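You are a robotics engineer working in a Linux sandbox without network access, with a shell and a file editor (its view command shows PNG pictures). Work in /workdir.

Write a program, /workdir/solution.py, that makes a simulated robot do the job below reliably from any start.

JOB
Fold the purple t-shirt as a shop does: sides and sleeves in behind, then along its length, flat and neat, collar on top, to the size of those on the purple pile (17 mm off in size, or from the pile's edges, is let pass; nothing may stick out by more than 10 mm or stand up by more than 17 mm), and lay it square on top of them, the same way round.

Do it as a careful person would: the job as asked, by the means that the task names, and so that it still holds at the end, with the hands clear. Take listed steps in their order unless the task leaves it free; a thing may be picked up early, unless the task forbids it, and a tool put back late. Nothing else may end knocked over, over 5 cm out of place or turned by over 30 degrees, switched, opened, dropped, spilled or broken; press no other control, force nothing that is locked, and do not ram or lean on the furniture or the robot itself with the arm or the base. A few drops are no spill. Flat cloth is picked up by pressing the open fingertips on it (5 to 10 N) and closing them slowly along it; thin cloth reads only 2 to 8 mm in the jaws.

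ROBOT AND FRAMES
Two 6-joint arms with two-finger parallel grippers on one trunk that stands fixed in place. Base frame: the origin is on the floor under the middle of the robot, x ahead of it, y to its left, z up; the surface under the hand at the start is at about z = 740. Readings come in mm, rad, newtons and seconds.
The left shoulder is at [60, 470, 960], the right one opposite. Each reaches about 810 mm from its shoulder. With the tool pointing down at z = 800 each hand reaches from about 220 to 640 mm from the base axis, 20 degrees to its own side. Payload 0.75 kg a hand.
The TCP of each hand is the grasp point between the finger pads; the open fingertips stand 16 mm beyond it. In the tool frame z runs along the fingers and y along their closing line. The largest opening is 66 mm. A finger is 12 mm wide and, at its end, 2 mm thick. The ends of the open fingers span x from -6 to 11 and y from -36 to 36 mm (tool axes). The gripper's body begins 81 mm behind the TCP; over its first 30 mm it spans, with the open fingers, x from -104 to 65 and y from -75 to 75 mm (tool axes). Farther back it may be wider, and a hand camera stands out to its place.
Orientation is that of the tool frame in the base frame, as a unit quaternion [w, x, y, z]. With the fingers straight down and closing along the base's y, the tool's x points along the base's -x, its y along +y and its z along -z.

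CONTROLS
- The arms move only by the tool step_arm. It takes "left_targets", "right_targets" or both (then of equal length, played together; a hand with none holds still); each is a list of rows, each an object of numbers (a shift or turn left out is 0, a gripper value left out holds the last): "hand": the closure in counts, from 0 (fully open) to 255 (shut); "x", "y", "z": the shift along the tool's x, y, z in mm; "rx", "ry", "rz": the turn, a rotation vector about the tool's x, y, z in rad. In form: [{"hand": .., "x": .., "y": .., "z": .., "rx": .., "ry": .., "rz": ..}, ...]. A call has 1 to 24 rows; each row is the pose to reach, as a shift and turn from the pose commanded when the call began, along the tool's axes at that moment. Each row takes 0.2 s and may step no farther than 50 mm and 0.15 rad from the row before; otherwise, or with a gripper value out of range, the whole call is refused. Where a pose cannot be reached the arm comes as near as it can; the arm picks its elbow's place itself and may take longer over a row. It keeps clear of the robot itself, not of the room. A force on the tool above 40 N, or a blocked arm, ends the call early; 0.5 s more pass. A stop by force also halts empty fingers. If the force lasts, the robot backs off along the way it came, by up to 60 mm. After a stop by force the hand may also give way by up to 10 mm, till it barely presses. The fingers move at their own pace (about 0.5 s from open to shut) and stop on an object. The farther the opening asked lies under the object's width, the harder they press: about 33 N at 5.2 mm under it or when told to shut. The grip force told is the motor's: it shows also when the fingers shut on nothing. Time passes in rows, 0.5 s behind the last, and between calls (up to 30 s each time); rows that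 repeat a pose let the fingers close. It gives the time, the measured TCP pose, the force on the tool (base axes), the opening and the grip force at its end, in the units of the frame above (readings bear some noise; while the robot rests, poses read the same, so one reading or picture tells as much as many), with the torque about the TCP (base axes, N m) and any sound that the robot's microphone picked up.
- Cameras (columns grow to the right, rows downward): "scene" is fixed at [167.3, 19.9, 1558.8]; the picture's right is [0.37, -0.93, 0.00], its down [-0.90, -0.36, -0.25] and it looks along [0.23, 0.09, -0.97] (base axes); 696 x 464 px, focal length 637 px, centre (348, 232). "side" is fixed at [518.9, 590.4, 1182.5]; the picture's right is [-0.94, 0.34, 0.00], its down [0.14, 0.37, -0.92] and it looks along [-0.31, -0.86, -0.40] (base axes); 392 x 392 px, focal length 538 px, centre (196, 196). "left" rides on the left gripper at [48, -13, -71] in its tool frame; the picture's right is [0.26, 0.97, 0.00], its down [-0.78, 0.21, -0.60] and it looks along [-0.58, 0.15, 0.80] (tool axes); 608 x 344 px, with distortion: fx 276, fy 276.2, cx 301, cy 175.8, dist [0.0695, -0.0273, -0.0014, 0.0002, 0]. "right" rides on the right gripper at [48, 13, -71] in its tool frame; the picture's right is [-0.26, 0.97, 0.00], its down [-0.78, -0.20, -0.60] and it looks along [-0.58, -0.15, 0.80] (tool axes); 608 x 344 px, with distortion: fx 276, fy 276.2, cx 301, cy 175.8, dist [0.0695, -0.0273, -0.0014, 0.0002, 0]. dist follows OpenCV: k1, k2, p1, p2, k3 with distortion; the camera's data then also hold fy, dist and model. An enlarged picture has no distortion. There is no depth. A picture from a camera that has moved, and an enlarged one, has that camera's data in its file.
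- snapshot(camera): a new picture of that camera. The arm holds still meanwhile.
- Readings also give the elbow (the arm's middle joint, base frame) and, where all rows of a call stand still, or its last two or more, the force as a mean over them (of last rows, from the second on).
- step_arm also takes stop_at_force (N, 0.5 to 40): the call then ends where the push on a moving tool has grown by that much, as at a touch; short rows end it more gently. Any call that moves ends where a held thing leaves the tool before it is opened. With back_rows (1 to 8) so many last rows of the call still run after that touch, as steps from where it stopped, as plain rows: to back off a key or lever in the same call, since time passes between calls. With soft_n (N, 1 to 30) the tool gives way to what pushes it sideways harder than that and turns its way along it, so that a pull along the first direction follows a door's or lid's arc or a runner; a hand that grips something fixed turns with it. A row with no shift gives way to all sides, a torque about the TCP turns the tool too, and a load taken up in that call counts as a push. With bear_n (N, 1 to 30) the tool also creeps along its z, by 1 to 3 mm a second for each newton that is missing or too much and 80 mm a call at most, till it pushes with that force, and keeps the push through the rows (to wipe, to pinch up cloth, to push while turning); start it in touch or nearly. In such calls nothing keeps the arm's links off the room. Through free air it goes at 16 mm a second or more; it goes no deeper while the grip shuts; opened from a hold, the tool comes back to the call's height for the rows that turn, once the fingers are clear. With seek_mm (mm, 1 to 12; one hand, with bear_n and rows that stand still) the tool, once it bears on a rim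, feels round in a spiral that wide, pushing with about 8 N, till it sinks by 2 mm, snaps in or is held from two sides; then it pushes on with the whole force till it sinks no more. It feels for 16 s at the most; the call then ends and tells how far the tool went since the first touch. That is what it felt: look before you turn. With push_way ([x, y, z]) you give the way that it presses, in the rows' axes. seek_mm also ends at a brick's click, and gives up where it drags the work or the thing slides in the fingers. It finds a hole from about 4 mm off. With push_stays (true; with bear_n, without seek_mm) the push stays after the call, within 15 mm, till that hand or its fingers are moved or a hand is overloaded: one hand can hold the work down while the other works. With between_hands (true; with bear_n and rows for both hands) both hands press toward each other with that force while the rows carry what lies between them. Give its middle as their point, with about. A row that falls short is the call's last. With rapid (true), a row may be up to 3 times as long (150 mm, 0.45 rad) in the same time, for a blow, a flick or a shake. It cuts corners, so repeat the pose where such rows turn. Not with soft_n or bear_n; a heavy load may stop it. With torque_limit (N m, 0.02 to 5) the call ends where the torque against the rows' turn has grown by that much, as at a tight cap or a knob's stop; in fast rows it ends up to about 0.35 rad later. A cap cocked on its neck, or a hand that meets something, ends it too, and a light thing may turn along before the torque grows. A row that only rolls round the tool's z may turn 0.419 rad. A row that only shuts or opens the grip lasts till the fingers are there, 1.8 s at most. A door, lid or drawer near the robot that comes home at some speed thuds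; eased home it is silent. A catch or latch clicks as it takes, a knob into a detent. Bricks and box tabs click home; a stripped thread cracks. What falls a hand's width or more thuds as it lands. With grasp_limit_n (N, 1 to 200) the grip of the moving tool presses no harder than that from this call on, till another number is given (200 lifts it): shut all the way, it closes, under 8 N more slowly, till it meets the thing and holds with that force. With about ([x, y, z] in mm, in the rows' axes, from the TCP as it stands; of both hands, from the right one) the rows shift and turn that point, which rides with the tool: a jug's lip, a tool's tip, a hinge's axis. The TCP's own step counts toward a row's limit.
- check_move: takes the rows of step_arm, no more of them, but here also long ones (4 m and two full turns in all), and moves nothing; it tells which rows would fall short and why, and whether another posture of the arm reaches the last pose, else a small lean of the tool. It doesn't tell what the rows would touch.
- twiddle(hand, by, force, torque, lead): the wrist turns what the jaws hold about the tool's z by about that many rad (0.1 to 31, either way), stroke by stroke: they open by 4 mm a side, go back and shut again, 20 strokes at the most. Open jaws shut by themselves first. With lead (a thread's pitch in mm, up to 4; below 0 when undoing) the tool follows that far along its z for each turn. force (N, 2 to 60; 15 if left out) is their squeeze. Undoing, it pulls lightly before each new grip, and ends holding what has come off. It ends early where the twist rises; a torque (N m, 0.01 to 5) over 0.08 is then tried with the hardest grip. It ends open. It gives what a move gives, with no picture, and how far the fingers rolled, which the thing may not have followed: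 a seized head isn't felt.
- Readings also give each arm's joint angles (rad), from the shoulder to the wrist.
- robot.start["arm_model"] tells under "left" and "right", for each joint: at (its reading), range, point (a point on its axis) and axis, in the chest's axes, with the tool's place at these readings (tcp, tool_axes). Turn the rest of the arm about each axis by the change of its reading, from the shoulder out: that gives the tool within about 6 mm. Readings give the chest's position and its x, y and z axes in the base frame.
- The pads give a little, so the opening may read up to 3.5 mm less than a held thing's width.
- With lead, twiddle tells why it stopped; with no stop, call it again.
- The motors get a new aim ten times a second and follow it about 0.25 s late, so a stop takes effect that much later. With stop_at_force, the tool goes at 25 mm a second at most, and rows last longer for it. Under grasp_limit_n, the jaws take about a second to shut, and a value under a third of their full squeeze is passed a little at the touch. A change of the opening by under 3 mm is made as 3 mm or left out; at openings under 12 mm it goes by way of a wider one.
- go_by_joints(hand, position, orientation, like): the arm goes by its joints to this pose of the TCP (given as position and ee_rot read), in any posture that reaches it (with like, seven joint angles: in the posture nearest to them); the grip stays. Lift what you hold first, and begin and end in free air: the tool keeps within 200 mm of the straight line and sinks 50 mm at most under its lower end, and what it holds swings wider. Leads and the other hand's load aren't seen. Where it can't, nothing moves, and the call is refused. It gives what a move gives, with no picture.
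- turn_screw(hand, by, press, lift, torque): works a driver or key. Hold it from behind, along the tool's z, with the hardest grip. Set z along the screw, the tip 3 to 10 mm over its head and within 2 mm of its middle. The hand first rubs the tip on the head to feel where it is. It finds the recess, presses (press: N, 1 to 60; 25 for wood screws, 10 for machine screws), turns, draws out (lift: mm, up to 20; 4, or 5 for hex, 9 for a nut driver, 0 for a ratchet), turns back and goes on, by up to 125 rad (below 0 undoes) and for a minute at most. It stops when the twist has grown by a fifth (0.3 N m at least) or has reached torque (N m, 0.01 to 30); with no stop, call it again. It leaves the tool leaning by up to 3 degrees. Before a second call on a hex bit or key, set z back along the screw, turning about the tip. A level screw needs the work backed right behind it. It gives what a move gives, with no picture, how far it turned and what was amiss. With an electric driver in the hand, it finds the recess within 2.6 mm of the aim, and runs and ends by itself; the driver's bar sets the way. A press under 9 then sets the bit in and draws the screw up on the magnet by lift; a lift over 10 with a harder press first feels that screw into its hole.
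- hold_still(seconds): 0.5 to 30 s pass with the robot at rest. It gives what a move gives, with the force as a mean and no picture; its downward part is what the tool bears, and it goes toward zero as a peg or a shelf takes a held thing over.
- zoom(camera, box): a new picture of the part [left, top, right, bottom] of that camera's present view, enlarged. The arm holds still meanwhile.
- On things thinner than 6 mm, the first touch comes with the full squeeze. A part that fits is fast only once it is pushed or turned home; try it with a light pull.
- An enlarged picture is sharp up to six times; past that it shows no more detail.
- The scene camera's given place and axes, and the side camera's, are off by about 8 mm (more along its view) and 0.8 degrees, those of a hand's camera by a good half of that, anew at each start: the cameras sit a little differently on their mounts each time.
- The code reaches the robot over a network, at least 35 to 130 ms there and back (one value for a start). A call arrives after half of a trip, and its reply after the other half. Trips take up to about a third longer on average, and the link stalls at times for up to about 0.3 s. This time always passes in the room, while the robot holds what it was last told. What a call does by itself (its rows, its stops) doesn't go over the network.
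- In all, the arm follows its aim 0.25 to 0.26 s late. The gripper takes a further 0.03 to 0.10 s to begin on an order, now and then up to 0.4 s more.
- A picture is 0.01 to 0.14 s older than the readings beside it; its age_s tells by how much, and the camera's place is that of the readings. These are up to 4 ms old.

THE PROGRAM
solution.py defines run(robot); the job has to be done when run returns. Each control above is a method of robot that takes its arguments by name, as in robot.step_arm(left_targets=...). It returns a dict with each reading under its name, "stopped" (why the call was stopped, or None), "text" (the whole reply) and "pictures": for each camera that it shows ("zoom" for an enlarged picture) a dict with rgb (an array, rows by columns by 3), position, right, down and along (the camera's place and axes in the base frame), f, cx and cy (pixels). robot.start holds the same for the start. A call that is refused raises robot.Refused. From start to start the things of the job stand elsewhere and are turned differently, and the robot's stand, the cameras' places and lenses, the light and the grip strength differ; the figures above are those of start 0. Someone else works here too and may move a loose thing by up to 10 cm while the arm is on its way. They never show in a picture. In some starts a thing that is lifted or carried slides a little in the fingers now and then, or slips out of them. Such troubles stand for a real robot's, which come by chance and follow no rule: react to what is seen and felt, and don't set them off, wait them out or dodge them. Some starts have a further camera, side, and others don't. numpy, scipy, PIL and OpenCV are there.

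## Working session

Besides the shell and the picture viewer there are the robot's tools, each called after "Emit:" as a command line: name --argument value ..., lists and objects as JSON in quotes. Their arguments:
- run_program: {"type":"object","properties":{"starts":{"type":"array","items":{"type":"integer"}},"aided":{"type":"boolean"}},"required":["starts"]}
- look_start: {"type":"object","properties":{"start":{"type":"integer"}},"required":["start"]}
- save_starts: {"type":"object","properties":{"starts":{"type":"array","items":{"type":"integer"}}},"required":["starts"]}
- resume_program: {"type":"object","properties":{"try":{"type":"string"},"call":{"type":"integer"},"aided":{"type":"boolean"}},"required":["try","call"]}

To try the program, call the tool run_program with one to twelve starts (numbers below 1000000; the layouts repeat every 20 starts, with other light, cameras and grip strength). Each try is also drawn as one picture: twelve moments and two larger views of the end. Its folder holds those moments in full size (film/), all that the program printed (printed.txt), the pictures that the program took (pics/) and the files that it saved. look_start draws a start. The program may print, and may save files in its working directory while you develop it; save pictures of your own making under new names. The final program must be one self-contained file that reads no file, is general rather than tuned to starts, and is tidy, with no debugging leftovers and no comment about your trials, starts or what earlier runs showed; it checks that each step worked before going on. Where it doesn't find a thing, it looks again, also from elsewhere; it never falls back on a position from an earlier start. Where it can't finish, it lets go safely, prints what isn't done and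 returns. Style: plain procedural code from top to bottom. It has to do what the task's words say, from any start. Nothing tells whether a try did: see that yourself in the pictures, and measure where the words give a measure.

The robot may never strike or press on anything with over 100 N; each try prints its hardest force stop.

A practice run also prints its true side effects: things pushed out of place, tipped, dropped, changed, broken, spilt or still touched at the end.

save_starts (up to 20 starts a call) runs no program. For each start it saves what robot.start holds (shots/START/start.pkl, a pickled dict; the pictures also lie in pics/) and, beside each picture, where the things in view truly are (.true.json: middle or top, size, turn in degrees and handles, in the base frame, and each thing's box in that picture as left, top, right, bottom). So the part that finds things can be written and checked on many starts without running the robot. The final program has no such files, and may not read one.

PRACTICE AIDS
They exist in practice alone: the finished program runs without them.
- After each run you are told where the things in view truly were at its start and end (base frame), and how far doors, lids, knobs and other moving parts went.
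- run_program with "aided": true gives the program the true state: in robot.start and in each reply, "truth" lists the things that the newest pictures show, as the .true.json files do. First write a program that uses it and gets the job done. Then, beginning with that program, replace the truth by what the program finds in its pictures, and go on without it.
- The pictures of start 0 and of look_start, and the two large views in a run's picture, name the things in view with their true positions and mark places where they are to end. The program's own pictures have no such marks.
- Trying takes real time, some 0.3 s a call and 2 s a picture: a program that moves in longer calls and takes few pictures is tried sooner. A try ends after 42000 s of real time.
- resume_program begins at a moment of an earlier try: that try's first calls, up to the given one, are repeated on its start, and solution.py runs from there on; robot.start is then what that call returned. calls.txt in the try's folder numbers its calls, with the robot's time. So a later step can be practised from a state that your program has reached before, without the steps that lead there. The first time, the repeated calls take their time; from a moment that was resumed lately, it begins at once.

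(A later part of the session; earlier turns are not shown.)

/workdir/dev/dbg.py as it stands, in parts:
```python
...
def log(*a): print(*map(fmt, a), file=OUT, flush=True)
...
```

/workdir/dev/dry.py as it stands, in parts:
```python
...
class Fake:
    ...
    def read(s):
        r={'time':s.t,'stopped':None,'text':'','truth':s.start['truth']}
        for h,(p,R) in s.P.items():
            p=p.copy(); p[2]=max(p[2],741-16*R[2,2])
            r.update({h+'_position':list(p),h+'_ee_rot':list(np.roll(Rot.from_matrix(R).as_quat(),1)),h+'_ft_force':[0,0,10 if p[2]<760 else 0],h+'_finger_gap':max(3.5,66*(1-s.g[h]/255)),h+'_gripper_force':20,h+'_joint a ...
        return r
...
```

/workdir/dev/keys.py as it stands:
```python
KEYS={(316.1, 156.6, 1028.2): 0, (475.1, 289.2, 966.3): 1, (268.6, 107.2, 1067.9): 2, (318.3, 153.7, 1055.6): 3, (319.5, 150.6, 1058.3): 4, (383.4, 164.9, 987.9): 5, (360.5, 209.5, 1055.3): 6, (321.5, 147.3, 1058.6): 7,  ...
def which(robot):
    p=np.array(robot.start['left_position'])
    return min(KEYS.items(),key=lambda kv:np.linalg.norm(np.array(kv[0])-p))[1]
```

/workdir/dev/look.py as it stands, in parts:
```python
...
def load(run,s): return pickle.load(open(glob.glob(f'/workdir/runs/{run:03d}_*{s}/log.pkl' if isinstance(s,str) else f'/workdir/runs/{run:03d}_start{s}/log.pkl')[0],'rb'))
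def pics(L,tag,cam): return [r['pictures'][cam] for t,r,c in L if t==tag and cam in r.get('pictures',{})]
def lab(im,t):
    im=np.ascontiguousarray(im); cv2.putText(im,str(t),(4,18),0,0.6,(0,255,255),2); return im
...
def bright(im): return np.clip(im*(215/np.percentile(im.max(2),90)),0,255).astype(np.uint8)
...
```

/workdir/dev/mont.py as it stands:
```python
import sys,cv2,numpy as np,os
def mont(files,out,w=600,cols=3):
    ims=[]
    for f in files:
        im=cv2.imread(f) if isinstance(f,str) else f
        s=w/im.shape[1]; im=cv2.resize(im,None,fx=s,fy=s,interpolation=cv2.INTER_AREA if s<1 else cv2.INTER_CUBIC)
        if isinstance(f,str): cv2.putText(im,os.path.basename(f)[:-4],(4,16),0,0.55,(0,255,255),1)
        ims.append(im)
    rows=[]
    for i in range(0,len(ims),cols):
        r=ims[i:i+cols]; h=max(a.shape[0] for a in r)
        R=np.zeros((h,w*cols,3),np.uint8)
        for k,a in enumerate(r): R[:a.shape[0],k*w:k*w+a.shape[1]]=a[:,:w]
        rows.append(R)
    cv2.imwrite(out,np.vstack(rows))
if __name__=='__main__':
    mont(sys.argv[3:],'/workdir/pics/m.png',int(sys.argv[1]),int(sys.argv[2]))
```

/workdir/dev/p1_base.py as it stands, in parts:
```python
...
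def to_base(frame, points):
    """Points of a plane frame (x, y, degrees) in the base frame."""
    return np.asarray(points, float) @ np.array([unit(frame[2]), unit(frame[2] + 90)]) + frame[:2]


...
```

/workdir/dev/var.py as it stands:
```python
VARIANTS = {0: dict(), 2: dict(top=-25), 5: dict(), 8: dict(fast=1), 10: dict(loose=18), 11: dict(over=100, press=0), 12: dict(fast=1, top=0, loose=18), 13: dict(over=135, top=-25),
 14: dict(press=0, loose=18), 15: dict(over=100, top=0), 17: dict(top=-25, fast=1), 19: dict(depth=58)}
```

View /workdir/pics/m.png

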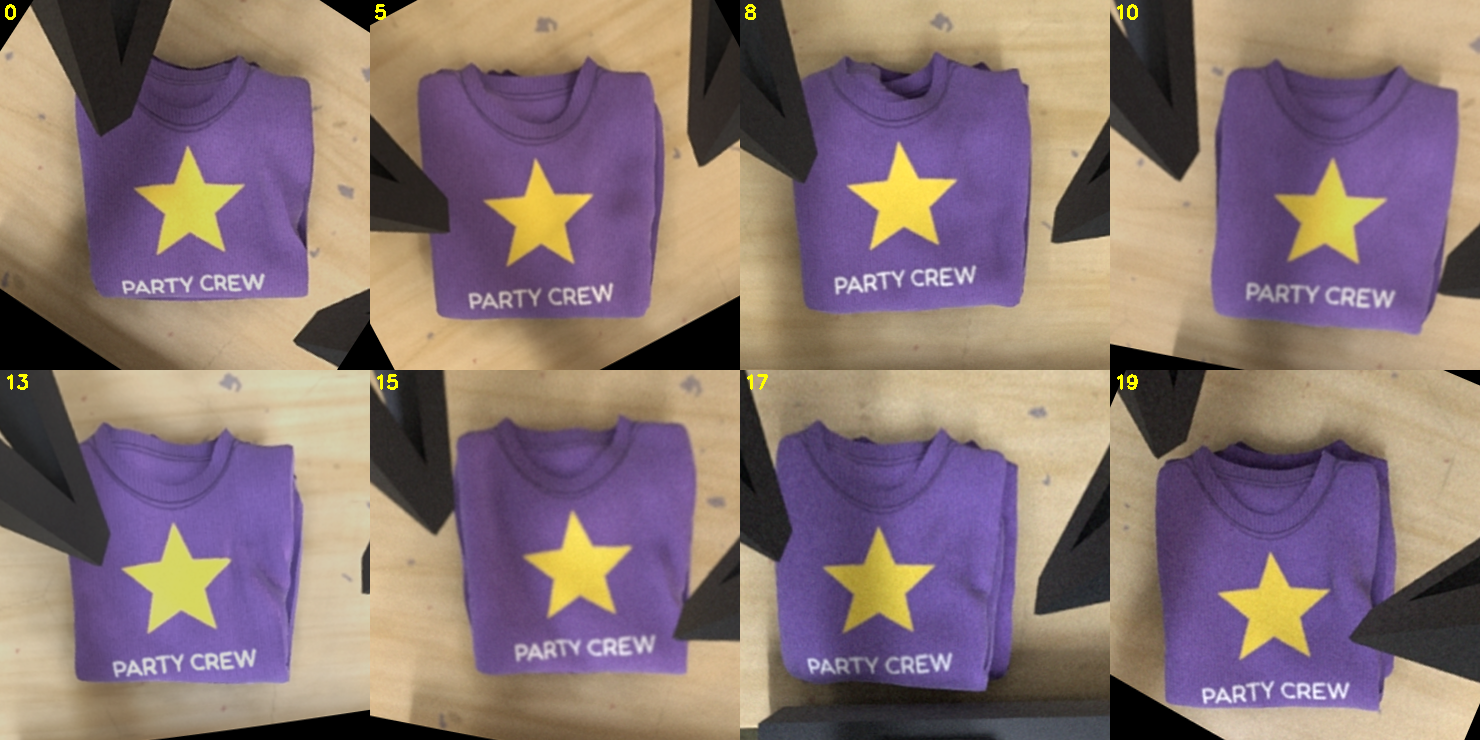

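```bash
cd /workdir/dev; cat > hs.py <<'EOF'
# hs.py RUN s1,s2 [tag]: stereo height maps in the true pile frame
from look import *
import sys
exec(open('p1_base.py').read())
def cam(p):
    R=p['fix']@np.array([p['right'],p['down'],p['along']],float).T; return p['true_place'],R
def warp(p,g,W):
    C,R=cam(p); c=(W-C)@R; uv=(c[...,:2]/c[...,2:]*p['f']+[p['cx'],p['cy']]).astype(np.float32)
    return cv2.remap(g,uv[...,0],uv[...,1],cv2.INTER_LINEAR,borderValue=0)
def hp(p):
    g=np.log(p['rgb'].astype(np.float32).mean(2)+10); g=cv2.GaussianBlur(g,(0,0),1.0)-cv2.GaussianBlur(g,(0,0),5); return g/np.sqrt(cv2.GaussianBlur(g*g,(0,0),8)+1e-5)
def hmap(P,c):
    n=np.arange(150,-150,-0.5); X,Y=np.meshgrid(n,n,indexing='ij'); XY=to_base(c,np.stack([X,Y],-1)); G=[hp(p) for p in P]
    W=lambda z,d=(0,0):np.dstack([XY+d,np.full(X.shape,z)])
    def score(z,d): return cv2.GaussianBlur(warp(P[0],G[0],W(z))*warp(P[1],G[1],W(z,d)),(0,0),9)
    ring=(np.maximum(abs(X),abs(Y))>128)
    a=warp(P[0],G[0],W(741))*ring; b=warp(P[1],G[1],W(741))*ring
    r=cv2.matchTemplate(cv2.copyMakeBorder(b,24,24,24,24,0),a.astype(np.float32),cv2.TM_CCORR); i,j=np.unravel_index(r.argmax(),r.shape)
    d=to_base([0,0,c[2]],[-(i-24)*.5,-(j-24)*.5])
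    zs=np.arange(735,845,1.5); S=np.array([score(z,d) for z in zs])
    return zs[S.argmax(0)],S.max(0),warp(P[0],np.ascontiguousarray(P[0]['rgb'][:,:,::-1]),W(800)),d
if __name__=='__main__':
  run=int(sys.argv[1]); ims=[]
  for s in map(int,sys.argv[2].split(',')):
    L=load(run,s); T=[t for x in L[::-1] for t in x[1].get('truth',[])]
    p=[t for t in T if t['name'].startswith('folded') and t['centre'][2]>760][0]; c=np.r_[p['centre'][:2],p['yaw']+90]
    PP=pics(L,sys.argv[3] if len(sys.argv)>3 else 'stereo','zoom')
    for k in range(0,len(PP),2):
        H,S,im,d=hmap(PP[k:k+2],c); H=cv2.medianBlur(H.astype(np.float32),5)
        col=cv2.applyColorMap(np.clip((H-785)*255/45,0,255).astype(np.uint8),cv2.COLORMAP_TURBO); col[S<0.25]=(60,60,60)
        m=(S>0.25)&(H>780); print(s,d.round(1),'median',np.median(H[m]),'p99',np.percentile(H[m],99))
        ims+=[lab(cv2.resize(bright(im),(330,330)),s),cv2.resize(col,(330,330))]
  mont(ims,'../pics/m.png',330,4 if len(ims)<10 else 6)
EOF
python3 hs.py 28 0,5,10,13,15,17; python3 - <<'EOF'
from look import *
for s in (8,10,17,19,0):
    L=load(28,s); last=None
    for t,r,c in L:
        p=[x['centre'][:2] for x in r.get('truth',[]) if x['name'].startswith('folded') and x['centre'][2]>760]
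        if p and p!=last: print(s,t,r.get('time'),p,end='; '); last=p
    print([l[:100] for l in open(f'../runs/028_start{s}/out.txt') if '>turn_onto' in l])
EOF
```

```text
0 [0.1 0.7] median 807.0 p99 844.5
5 [0. 0.] median 805.5 p99 844.5
10 [0. 0.] median 805.5 p99 844.5
13 [ 1.5 -0.2] median 807.0 p99 844.5
15 [1.5 0.3] median 805.5 p99 844.5
17 [0. 0.] median 807.0 p99 844.5
8 move 2.0 [[398.0, 431.0]]; 8 move 141.0 [[401.0, 413.0]]; 8 move 143.2 [[402.0, 412.0]]; ['  t=141.0 _run_code>turn_onto_pile | l [400.7, 388.8, 810.2] e=[-1.1, -0.7, 2.5] F=[-8, 8, 5] g=6.7\n']
10 move 1.8 [[385.0, 513.0]]; 10 move 147.7 [[388.0, 505.0]]; ['  t=147.7 _run_code>turn_onto_pile | l [387.9, 482.1, 791.4] e=[-4.0, -0.3, -1.6] F=[-8, 6, 6] g=7.7']
17 move 1.6 [[306.0, 505.0]]; 17 move 152.9 [[308.0, 481.0]]; ['  t=152.9 _run_code>turn_onto_pile | l [318.7, 455.3, 802.0] e=[4.3, -0.3, -0.7] F=[-4, 5, 4] g=6.8\n']
19 move 1.8 [[457.0, 440.0]]; 19 move 154.9 [[467.0, 424.0]]; ['  t=154.9 _run_code>turn_onto_pile | l [471.8, 409.5, 801.3] e=[-5.2, -1.3, -3.4] F=[-13, 8, 5] g=7.']
0 move 2.2 [[380.0, 494.0]]; 0 move 146.3 [[377.0, 497.0]]; ['  t=146.3 _run_code>turn_onto_pile | l [415.4, 454.7, 798.9] e=[-1.6, -3.8, 0.6] F=[-9, 4, 3] g=7.1\n']
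```

View /workdir/pics/m.png

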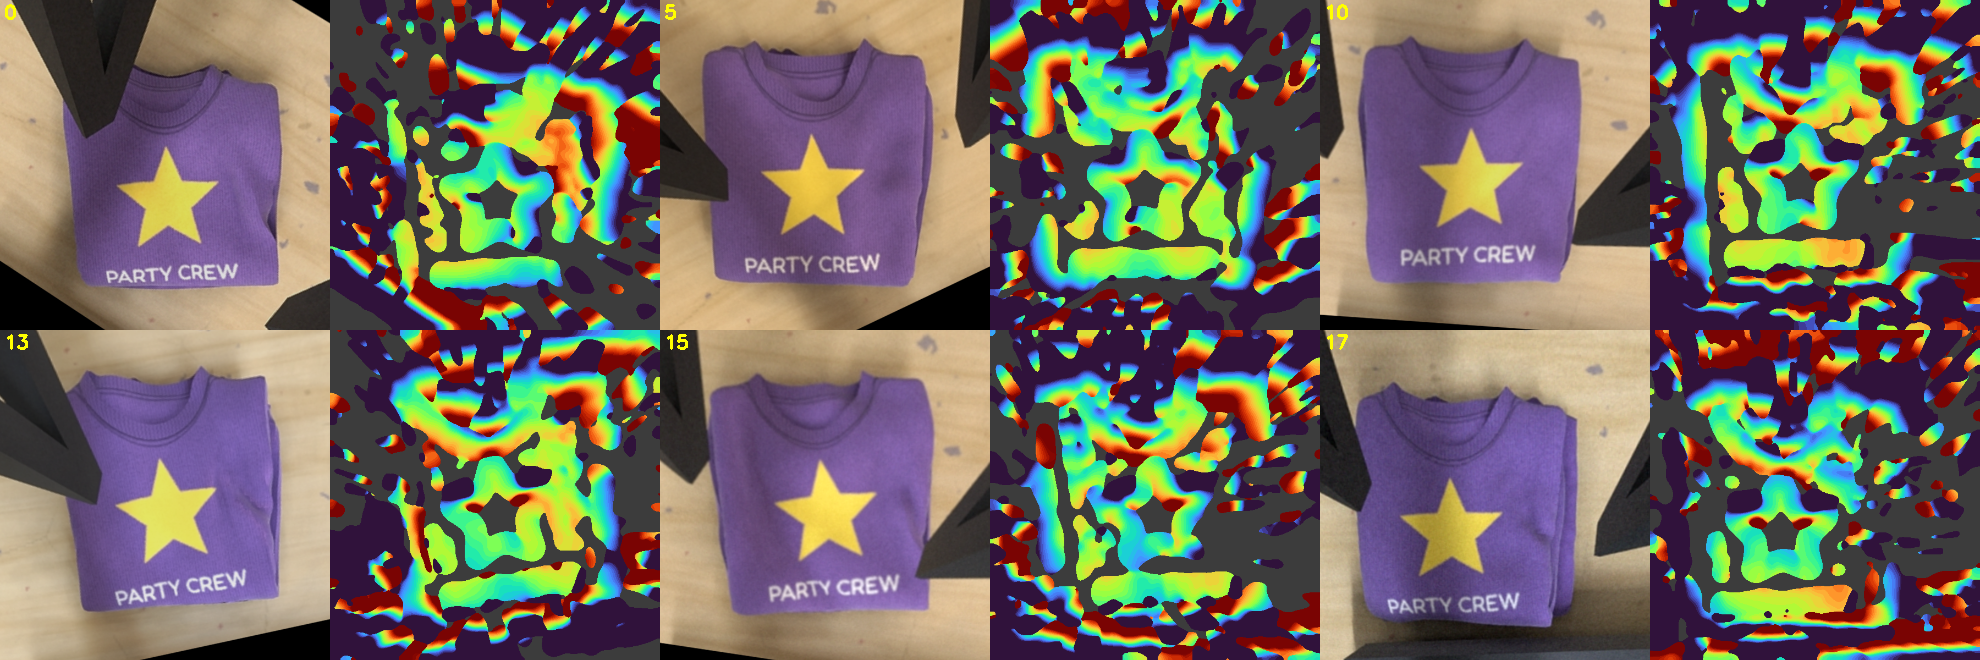

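```bash
cd /workdir; cd dev; wc -l p*.py; cat mk.sh; cat p1_base.py p2_vis.py
```

```text
   62 p1_base.py
  153 p2_vis.py
  294 p3_move.py
  157 p4_side.py
   91 p5_len.py
  150 p6_look.py
  102 p6_pile.py
   27 p7_run.py
   77 pv.py
 1113 total
#!/bin/bash
cd /workdir/dev
if [ "$1" = final ]; then cat p[1-7]_*.py | grep -v '#D$' > ../solution.py
else cat p[1-7]_*.py insp.py keys.py var.py dbg.py > ../solution.py; fi
python3 -m py_compile ../solution.py; date
import cv2
import numpy as np
from scipy.optimize import least_squares
from scipy.spatial import cKDTree
from scipy.spatial.transform import Rotation as Rot

HANDS = ("left", "right")
SHOULDER = {"left": np.array([60.0, 470, 960]), "right": np.array([60.0, -470, 960])}
SIGN = {"left": 1, "right": -1}
TABLE = 741.0
TIP = 16.0      # the fingertips stand this far beyond the TCP
WRIST = 216.0   # the wrist joint lies this far behind the fingertips

# Half outline of the shirt in its own frame: x from the hem to the collar, y from its middle.
HALF_SHIRT = np.array([(0, 166.5), (264, 166.5), (249, 204.5), (338, 260.5), (346, 252), (396, 172),
                       (439, 66), (450.5, 53), (440.5, 37.5), (434, 10), (434, 0)], float)
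SHIRT = np.vstack([HALF_SHIRT, (HALF_SHIRT[::-1] * [1, -1])[1:]])
HEM_CORNER, SLEEVE_CORNER, SHOULDER_X = HALF_SHIRT[0], HALF_SHIRT[3], 429.0


class Failed(Exception):
    """A step that could not be done."""


# ---------------------------------------------------------------- plane geometry

def unit(azimuth):
    return np.array([np.cos(np.radians(azimuth)), np.sin(np.radians(azimuth))])


def bearing(v):
    return np.degrees(np.arctan2(v[1], v[0]))


def to_base(frame, points):
    """Points of a plane frame (x, y, degrees) in the base frame."""
    return np.asarray(points, float) @ np.array([unit(frame[2]), unit(frame[2] + 90)]) + frame[:2]


def to_frame(frame, points):
    return (np.asarray(points, float) - frame[:2]) @ np.array([unit(frame[2]), unit(frame[2] + 90)]).T


def outline_distance(points, polygon):
    """Signed distance of each point from the nearest side of a closed polygon."""
    sides = np.roll(polygon, -1, 0) - polygon
    rel = points[:, None] - polygon
    along = np.clip((rel * sides).sum(-1) / (sides * sides).sum(-1), 0, 1)
    rel = rel - along[..., None] * sides
    dist = np.linalg.norm(rel, axis=-1)
    i, k = np.arange(len(points)), dist.argmin(1)
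    return dist[i, k] * np.sign(sides[k, 0] * rel[i, k, 1] - sides[k, 1] * rel[i, k, 0])


def fit_line(u, v, slope_weight=30.0):
    """Robust line v(u) as polynomial coefficients; a short stretch is taken as nearly level."""
    middle = np.median(u)
    keep = slice(None, None, max(1, len(u) // 80))
    fit = least_squares(lambda c: np.r_[c[0] * (u[keep] - middle) + c[1] - v[keep], slope_weight * c[0]],
                        [0, np.median(v)], loss="soft_l1", f_scale=1.5, x_scale=[0.01, 1]).x
    return np.array([fit[0], fit[1] - fit[0] * middle])


# ---------------------------------------------------------------- pictures

def lens(pic):
    matrix = np.array([[pic["f"], 0, pic["cx"]], [0, pic.get("fy", pic["f"]), pic["cy"]], [0, 0, 1.0]])
    return matrix, np.array(pic.get("dist", np.zeros(5)), float)


def project(pic, points, place, axes):
    local = (np.array(points, float).reshape(-1, 3) - place) @ axes
    return cv2.projectPoints(local, np.zeros(3), np.zeros(3), *lens(pic))[0].reshape(-1, 2)


def on_plane(pic, pixels, z):
    """Where the pixels' rays meet the level plane at height z (x, y)."""
    if len(pixels) == 0:
        return np.zeros((0, 2))
    flat = cv2.undistortPoints(np.array(pixels, float).reshape(-1, 1, 2), *lens(pic)).reshape(-1, 2)
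    rays, place = np.c_[flat, np.ones(len(flat))] @ pic["axes"].T, pic["place"]
    return place[:2] + rays[:, :2] * ((z - place[2]) / np.minimum(rays[:, 2], -1e-3))[:, None]


def colour_masks(pic, darkest=40):
    """Masks of the purple cloth and of the wooden top."""
    r, g, b = np.moveaxis(cv2.GaussianBlur(pic["rgb"], (0, 0), 0.8).astype(np.float32) + 4, 2, 0)
    purple = (np.log(b / g) > 0.17) & (r > g) & (b > 45)
    wood = (np.log(r / b) > np.where(r > 70, 0.15, 0.3)) & (np.log(g / b) > 0.08) & (r > darkest)
    return cv2.morphologyEx(purple.astype(np.uint8), cv2.MORPH_OPEN, np.ones((3, 3))), wood.astype(np.uint8)


def on_table_border(px, wood, shadow):
    """Those pixels that border on the table, or on a shadow so many pixels wide, and not on the picture's rim."""
    inside = np.all((px > 2) & (px < np.array(wood.shape[::-1]) - 3), axis=1)
    return px[inside & (cv2.dilate(wood, np.ones((2 * shadow + 1,) * 2))[px[:, 1], px[:, 0]] > 0)]


def edge_pixels(pic):
    """Pixels of the cloth's outline; where an arm hides it, they are left out."""
    purple, wood = colour_masks(pic)
    contours = cv2.findContours(purple, cv2.RETR_EXTERNAL, cv2.CHAIN_APPROX_NONE)[0]
    contours = [c.reshape(-1, 2) for c in contours if cv2.contourArea(c) > 150]
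    return on_table_border(np.vstack(contours), wood, 3) if contours else np.zeros((0, 2))


def edge_points(pic, z=TABLE + 1):
    return on_plane(pic, edge_pixels(pic), z)


def top_map(pic, z, cell=5.0):
    """Grid over the table: +1 cloth, -1 wood, 0 unseen. Index (i, j) lies at origin + cell * (i, j)."""
    origin = np.array([-100.0, -600.0])
    grid = origin + cell * np.moveaxis(np.indices((int(1100 / cell), int(1500 / cell))), 0, 2)
    purple, wood = colour_masks(pic)
    pixels = np.argwhere(np.ones_like(purple))[:, ::-1]
    index = np.round((on_plane(pic, pixels, z) - origin) / cell).astype(int)
    ok = np.all((index >= 0) & (index < grid.shape[:2]), axis=1)
    total = np.zeros(grid.shape[:2], np.float32)
    np.add.at(total, tuple(index[ok].T), (purple.astype(np.float32) - wood).ravel()[ok])
    return np.sign(total), origin, cell


def search_shape(pic, polygon, z, turns):
    """Coarse frame (x, y, degrees) in which the polygon covers most cloth and least wood."""
    grid, origin, cell = top_map(pic, z)
    grid[grid < 0] = -2
    best = (-np.inf, None)
    for turn in turns:
        corners = to_base([0, 0, turn], polygon) / cell
        low = np.floor(corners.min(0))
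        stamp = np.zeros(np.ceil(corners.max(0) - low).astype(int) + 1, np.float32)
        cv2.fillPoly(stamp, [np.round(corners - low).astype(np.int32)[:, ::-1]], 1.0)
        score = cv2.matchTemplate(grid, stamp, cv2.TM_CCORR) / stamp.sum()
        at = np.unravel_index(score.argmax(), score.shape)
        if score[at] > best[0]:
            best = (score[at], np.r_[origin + cell * (at - low), turn])
    return best[1]


def fit_shape(points, polygon, frame, part=None, gates=(40, 18, 8)):
    """Refines the frame so that the polygon lies on the edge points (those in the given part of it).
    Returns the frame, or None where too little of the outline is seen."""
    guess = frame = np.array(frame, float)
    for gate in gates:
        local = to_frame(frame, points)
        near = np.abs(outline_distance(local, polygon)) < gate if len(points) else np.zeros(0, bool)
        if part is not None:
            near &= part(local)
        if near.sum() < 60:
            return None
        used = points[near][::max(1, near.sum() // 200)]
        frame = frame + least_squares(
            lambda step: np.r_[outline_distance(to_frame(frame + step, used), polygon), 0.05 * (frame + step - guess)],
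            np.zeros(3), loss="soft_l1", f_scale=2.0).x
    return frame


def corner_near(points, expected, direction, radius=45):
    """The edge point farthest along the azimuth near the expected corner; None if there is no edge."""
    points = points[np.linalg.norm(points - expected, axis=1) < radius]
    if len(points) < 10:
        return None
    reach = points @ unit(direction)
    log("corner", points[reach > reach.max() - 2].mean(0) - expected)  #D
    return points[reach > reach.max() - 2].mean(0)


def side_line(points, frame, side, span, band=(55, 135)):
    """Line |y|(x), in the frame, of the edge on that side (+1 left, -1 right) within span; None if unseen."""
    x, y = (to_frame(frame, points) * [1, side]).T
    near = (x > span[0]) & (x < span[1]) & (y > band[0]) & (y < band[1])
    return fit_line(x[near], y[near]) if near.sum() >= 25 else None


def middle_line(points, frame, span):
    """The frame moved onto the middle between the two side edges, and the half width as a line; None if unseen."""
    for band in ((55, 135), (70, 118)):
        left, right = (side_line(points, frame, side, span, band) for side in (1, -1))
        if left is None or right is None:
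            return None
        slope, offset = (left - right) / 2
        frame = np.r_[to_base(frame, [0, offset]), frame[2] + np.degrees(slope)]
    return frame, (left + right) / 2


def end_of(points, frame, span, across, percentile=50):
    """Place along the frame's x of the edge within span, judged where |y| is within across; None if unseen."""
    x, y = to_frame(frame, points).T
    near = (x > span[0]) & (x < span[1]) & (np.abs(y) >= across[0]) & (np.abs(y) < across[1])
    return np.percentile(x[near], percentile) if near.sum() >= 12 else None



def shade_of(pic):
    """A measure that is low on the grippers, which are darker and greyer than the cloth and the wood."""
    rgb = cv2.GaussianBlur(pic["rgb"], (0, 0), 0.8).astype(np.float32)
    return 2 * np.ptp(rgb, axis=2) + rgb.max(2)


def fingertip_in(pic, expected, pointing, radius=48):
    """Where the picture shows the tip of a finger that points along the azimuth; None if there is none.
    It is looked for around the expected point, at that height."""
    frame = np.r_[expected[:2], pointing]
    local = np.moveaxis(np.indices((2 * radius, 2 * radius)), 0, 2).reshape(-1, 2) - radius
    pixels = project(pic, np.c_[to_base(frame, local), np.full(len(local), expected[2])], pic["place"], pic["axes"])
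    window = cv2.remap(shade_of(pic), pixels.reshape(2 * radius, 2 * radius, 2).astype(np.float32), None, cv2.INTER_LINEAR)
    finger, ground = np.percentile(window[:radius // 2], 12), np.percentile(window[-radius // 2:], 30)
    dark = cv2.morphologyEx((window < 0.55 * finger + 0.45 * ground).astype(np.uint8), cv2.MORPH_OPEN, np.ones((4, 4)))
    count, labels, stats, _ = cv2.connectedComponentsWithStats(dark)
    if count < 2 or finger > 0.75 * ground:
        return None
    points = np.argwhere(labels == 1 + stats[1:, 4].argmax()) - radius
    end = points[:, 0].max()
    return to_base(frame, [end, points[points[:, 0] > end - 12, 1].mean()]) if end < radius - 3 else None
```

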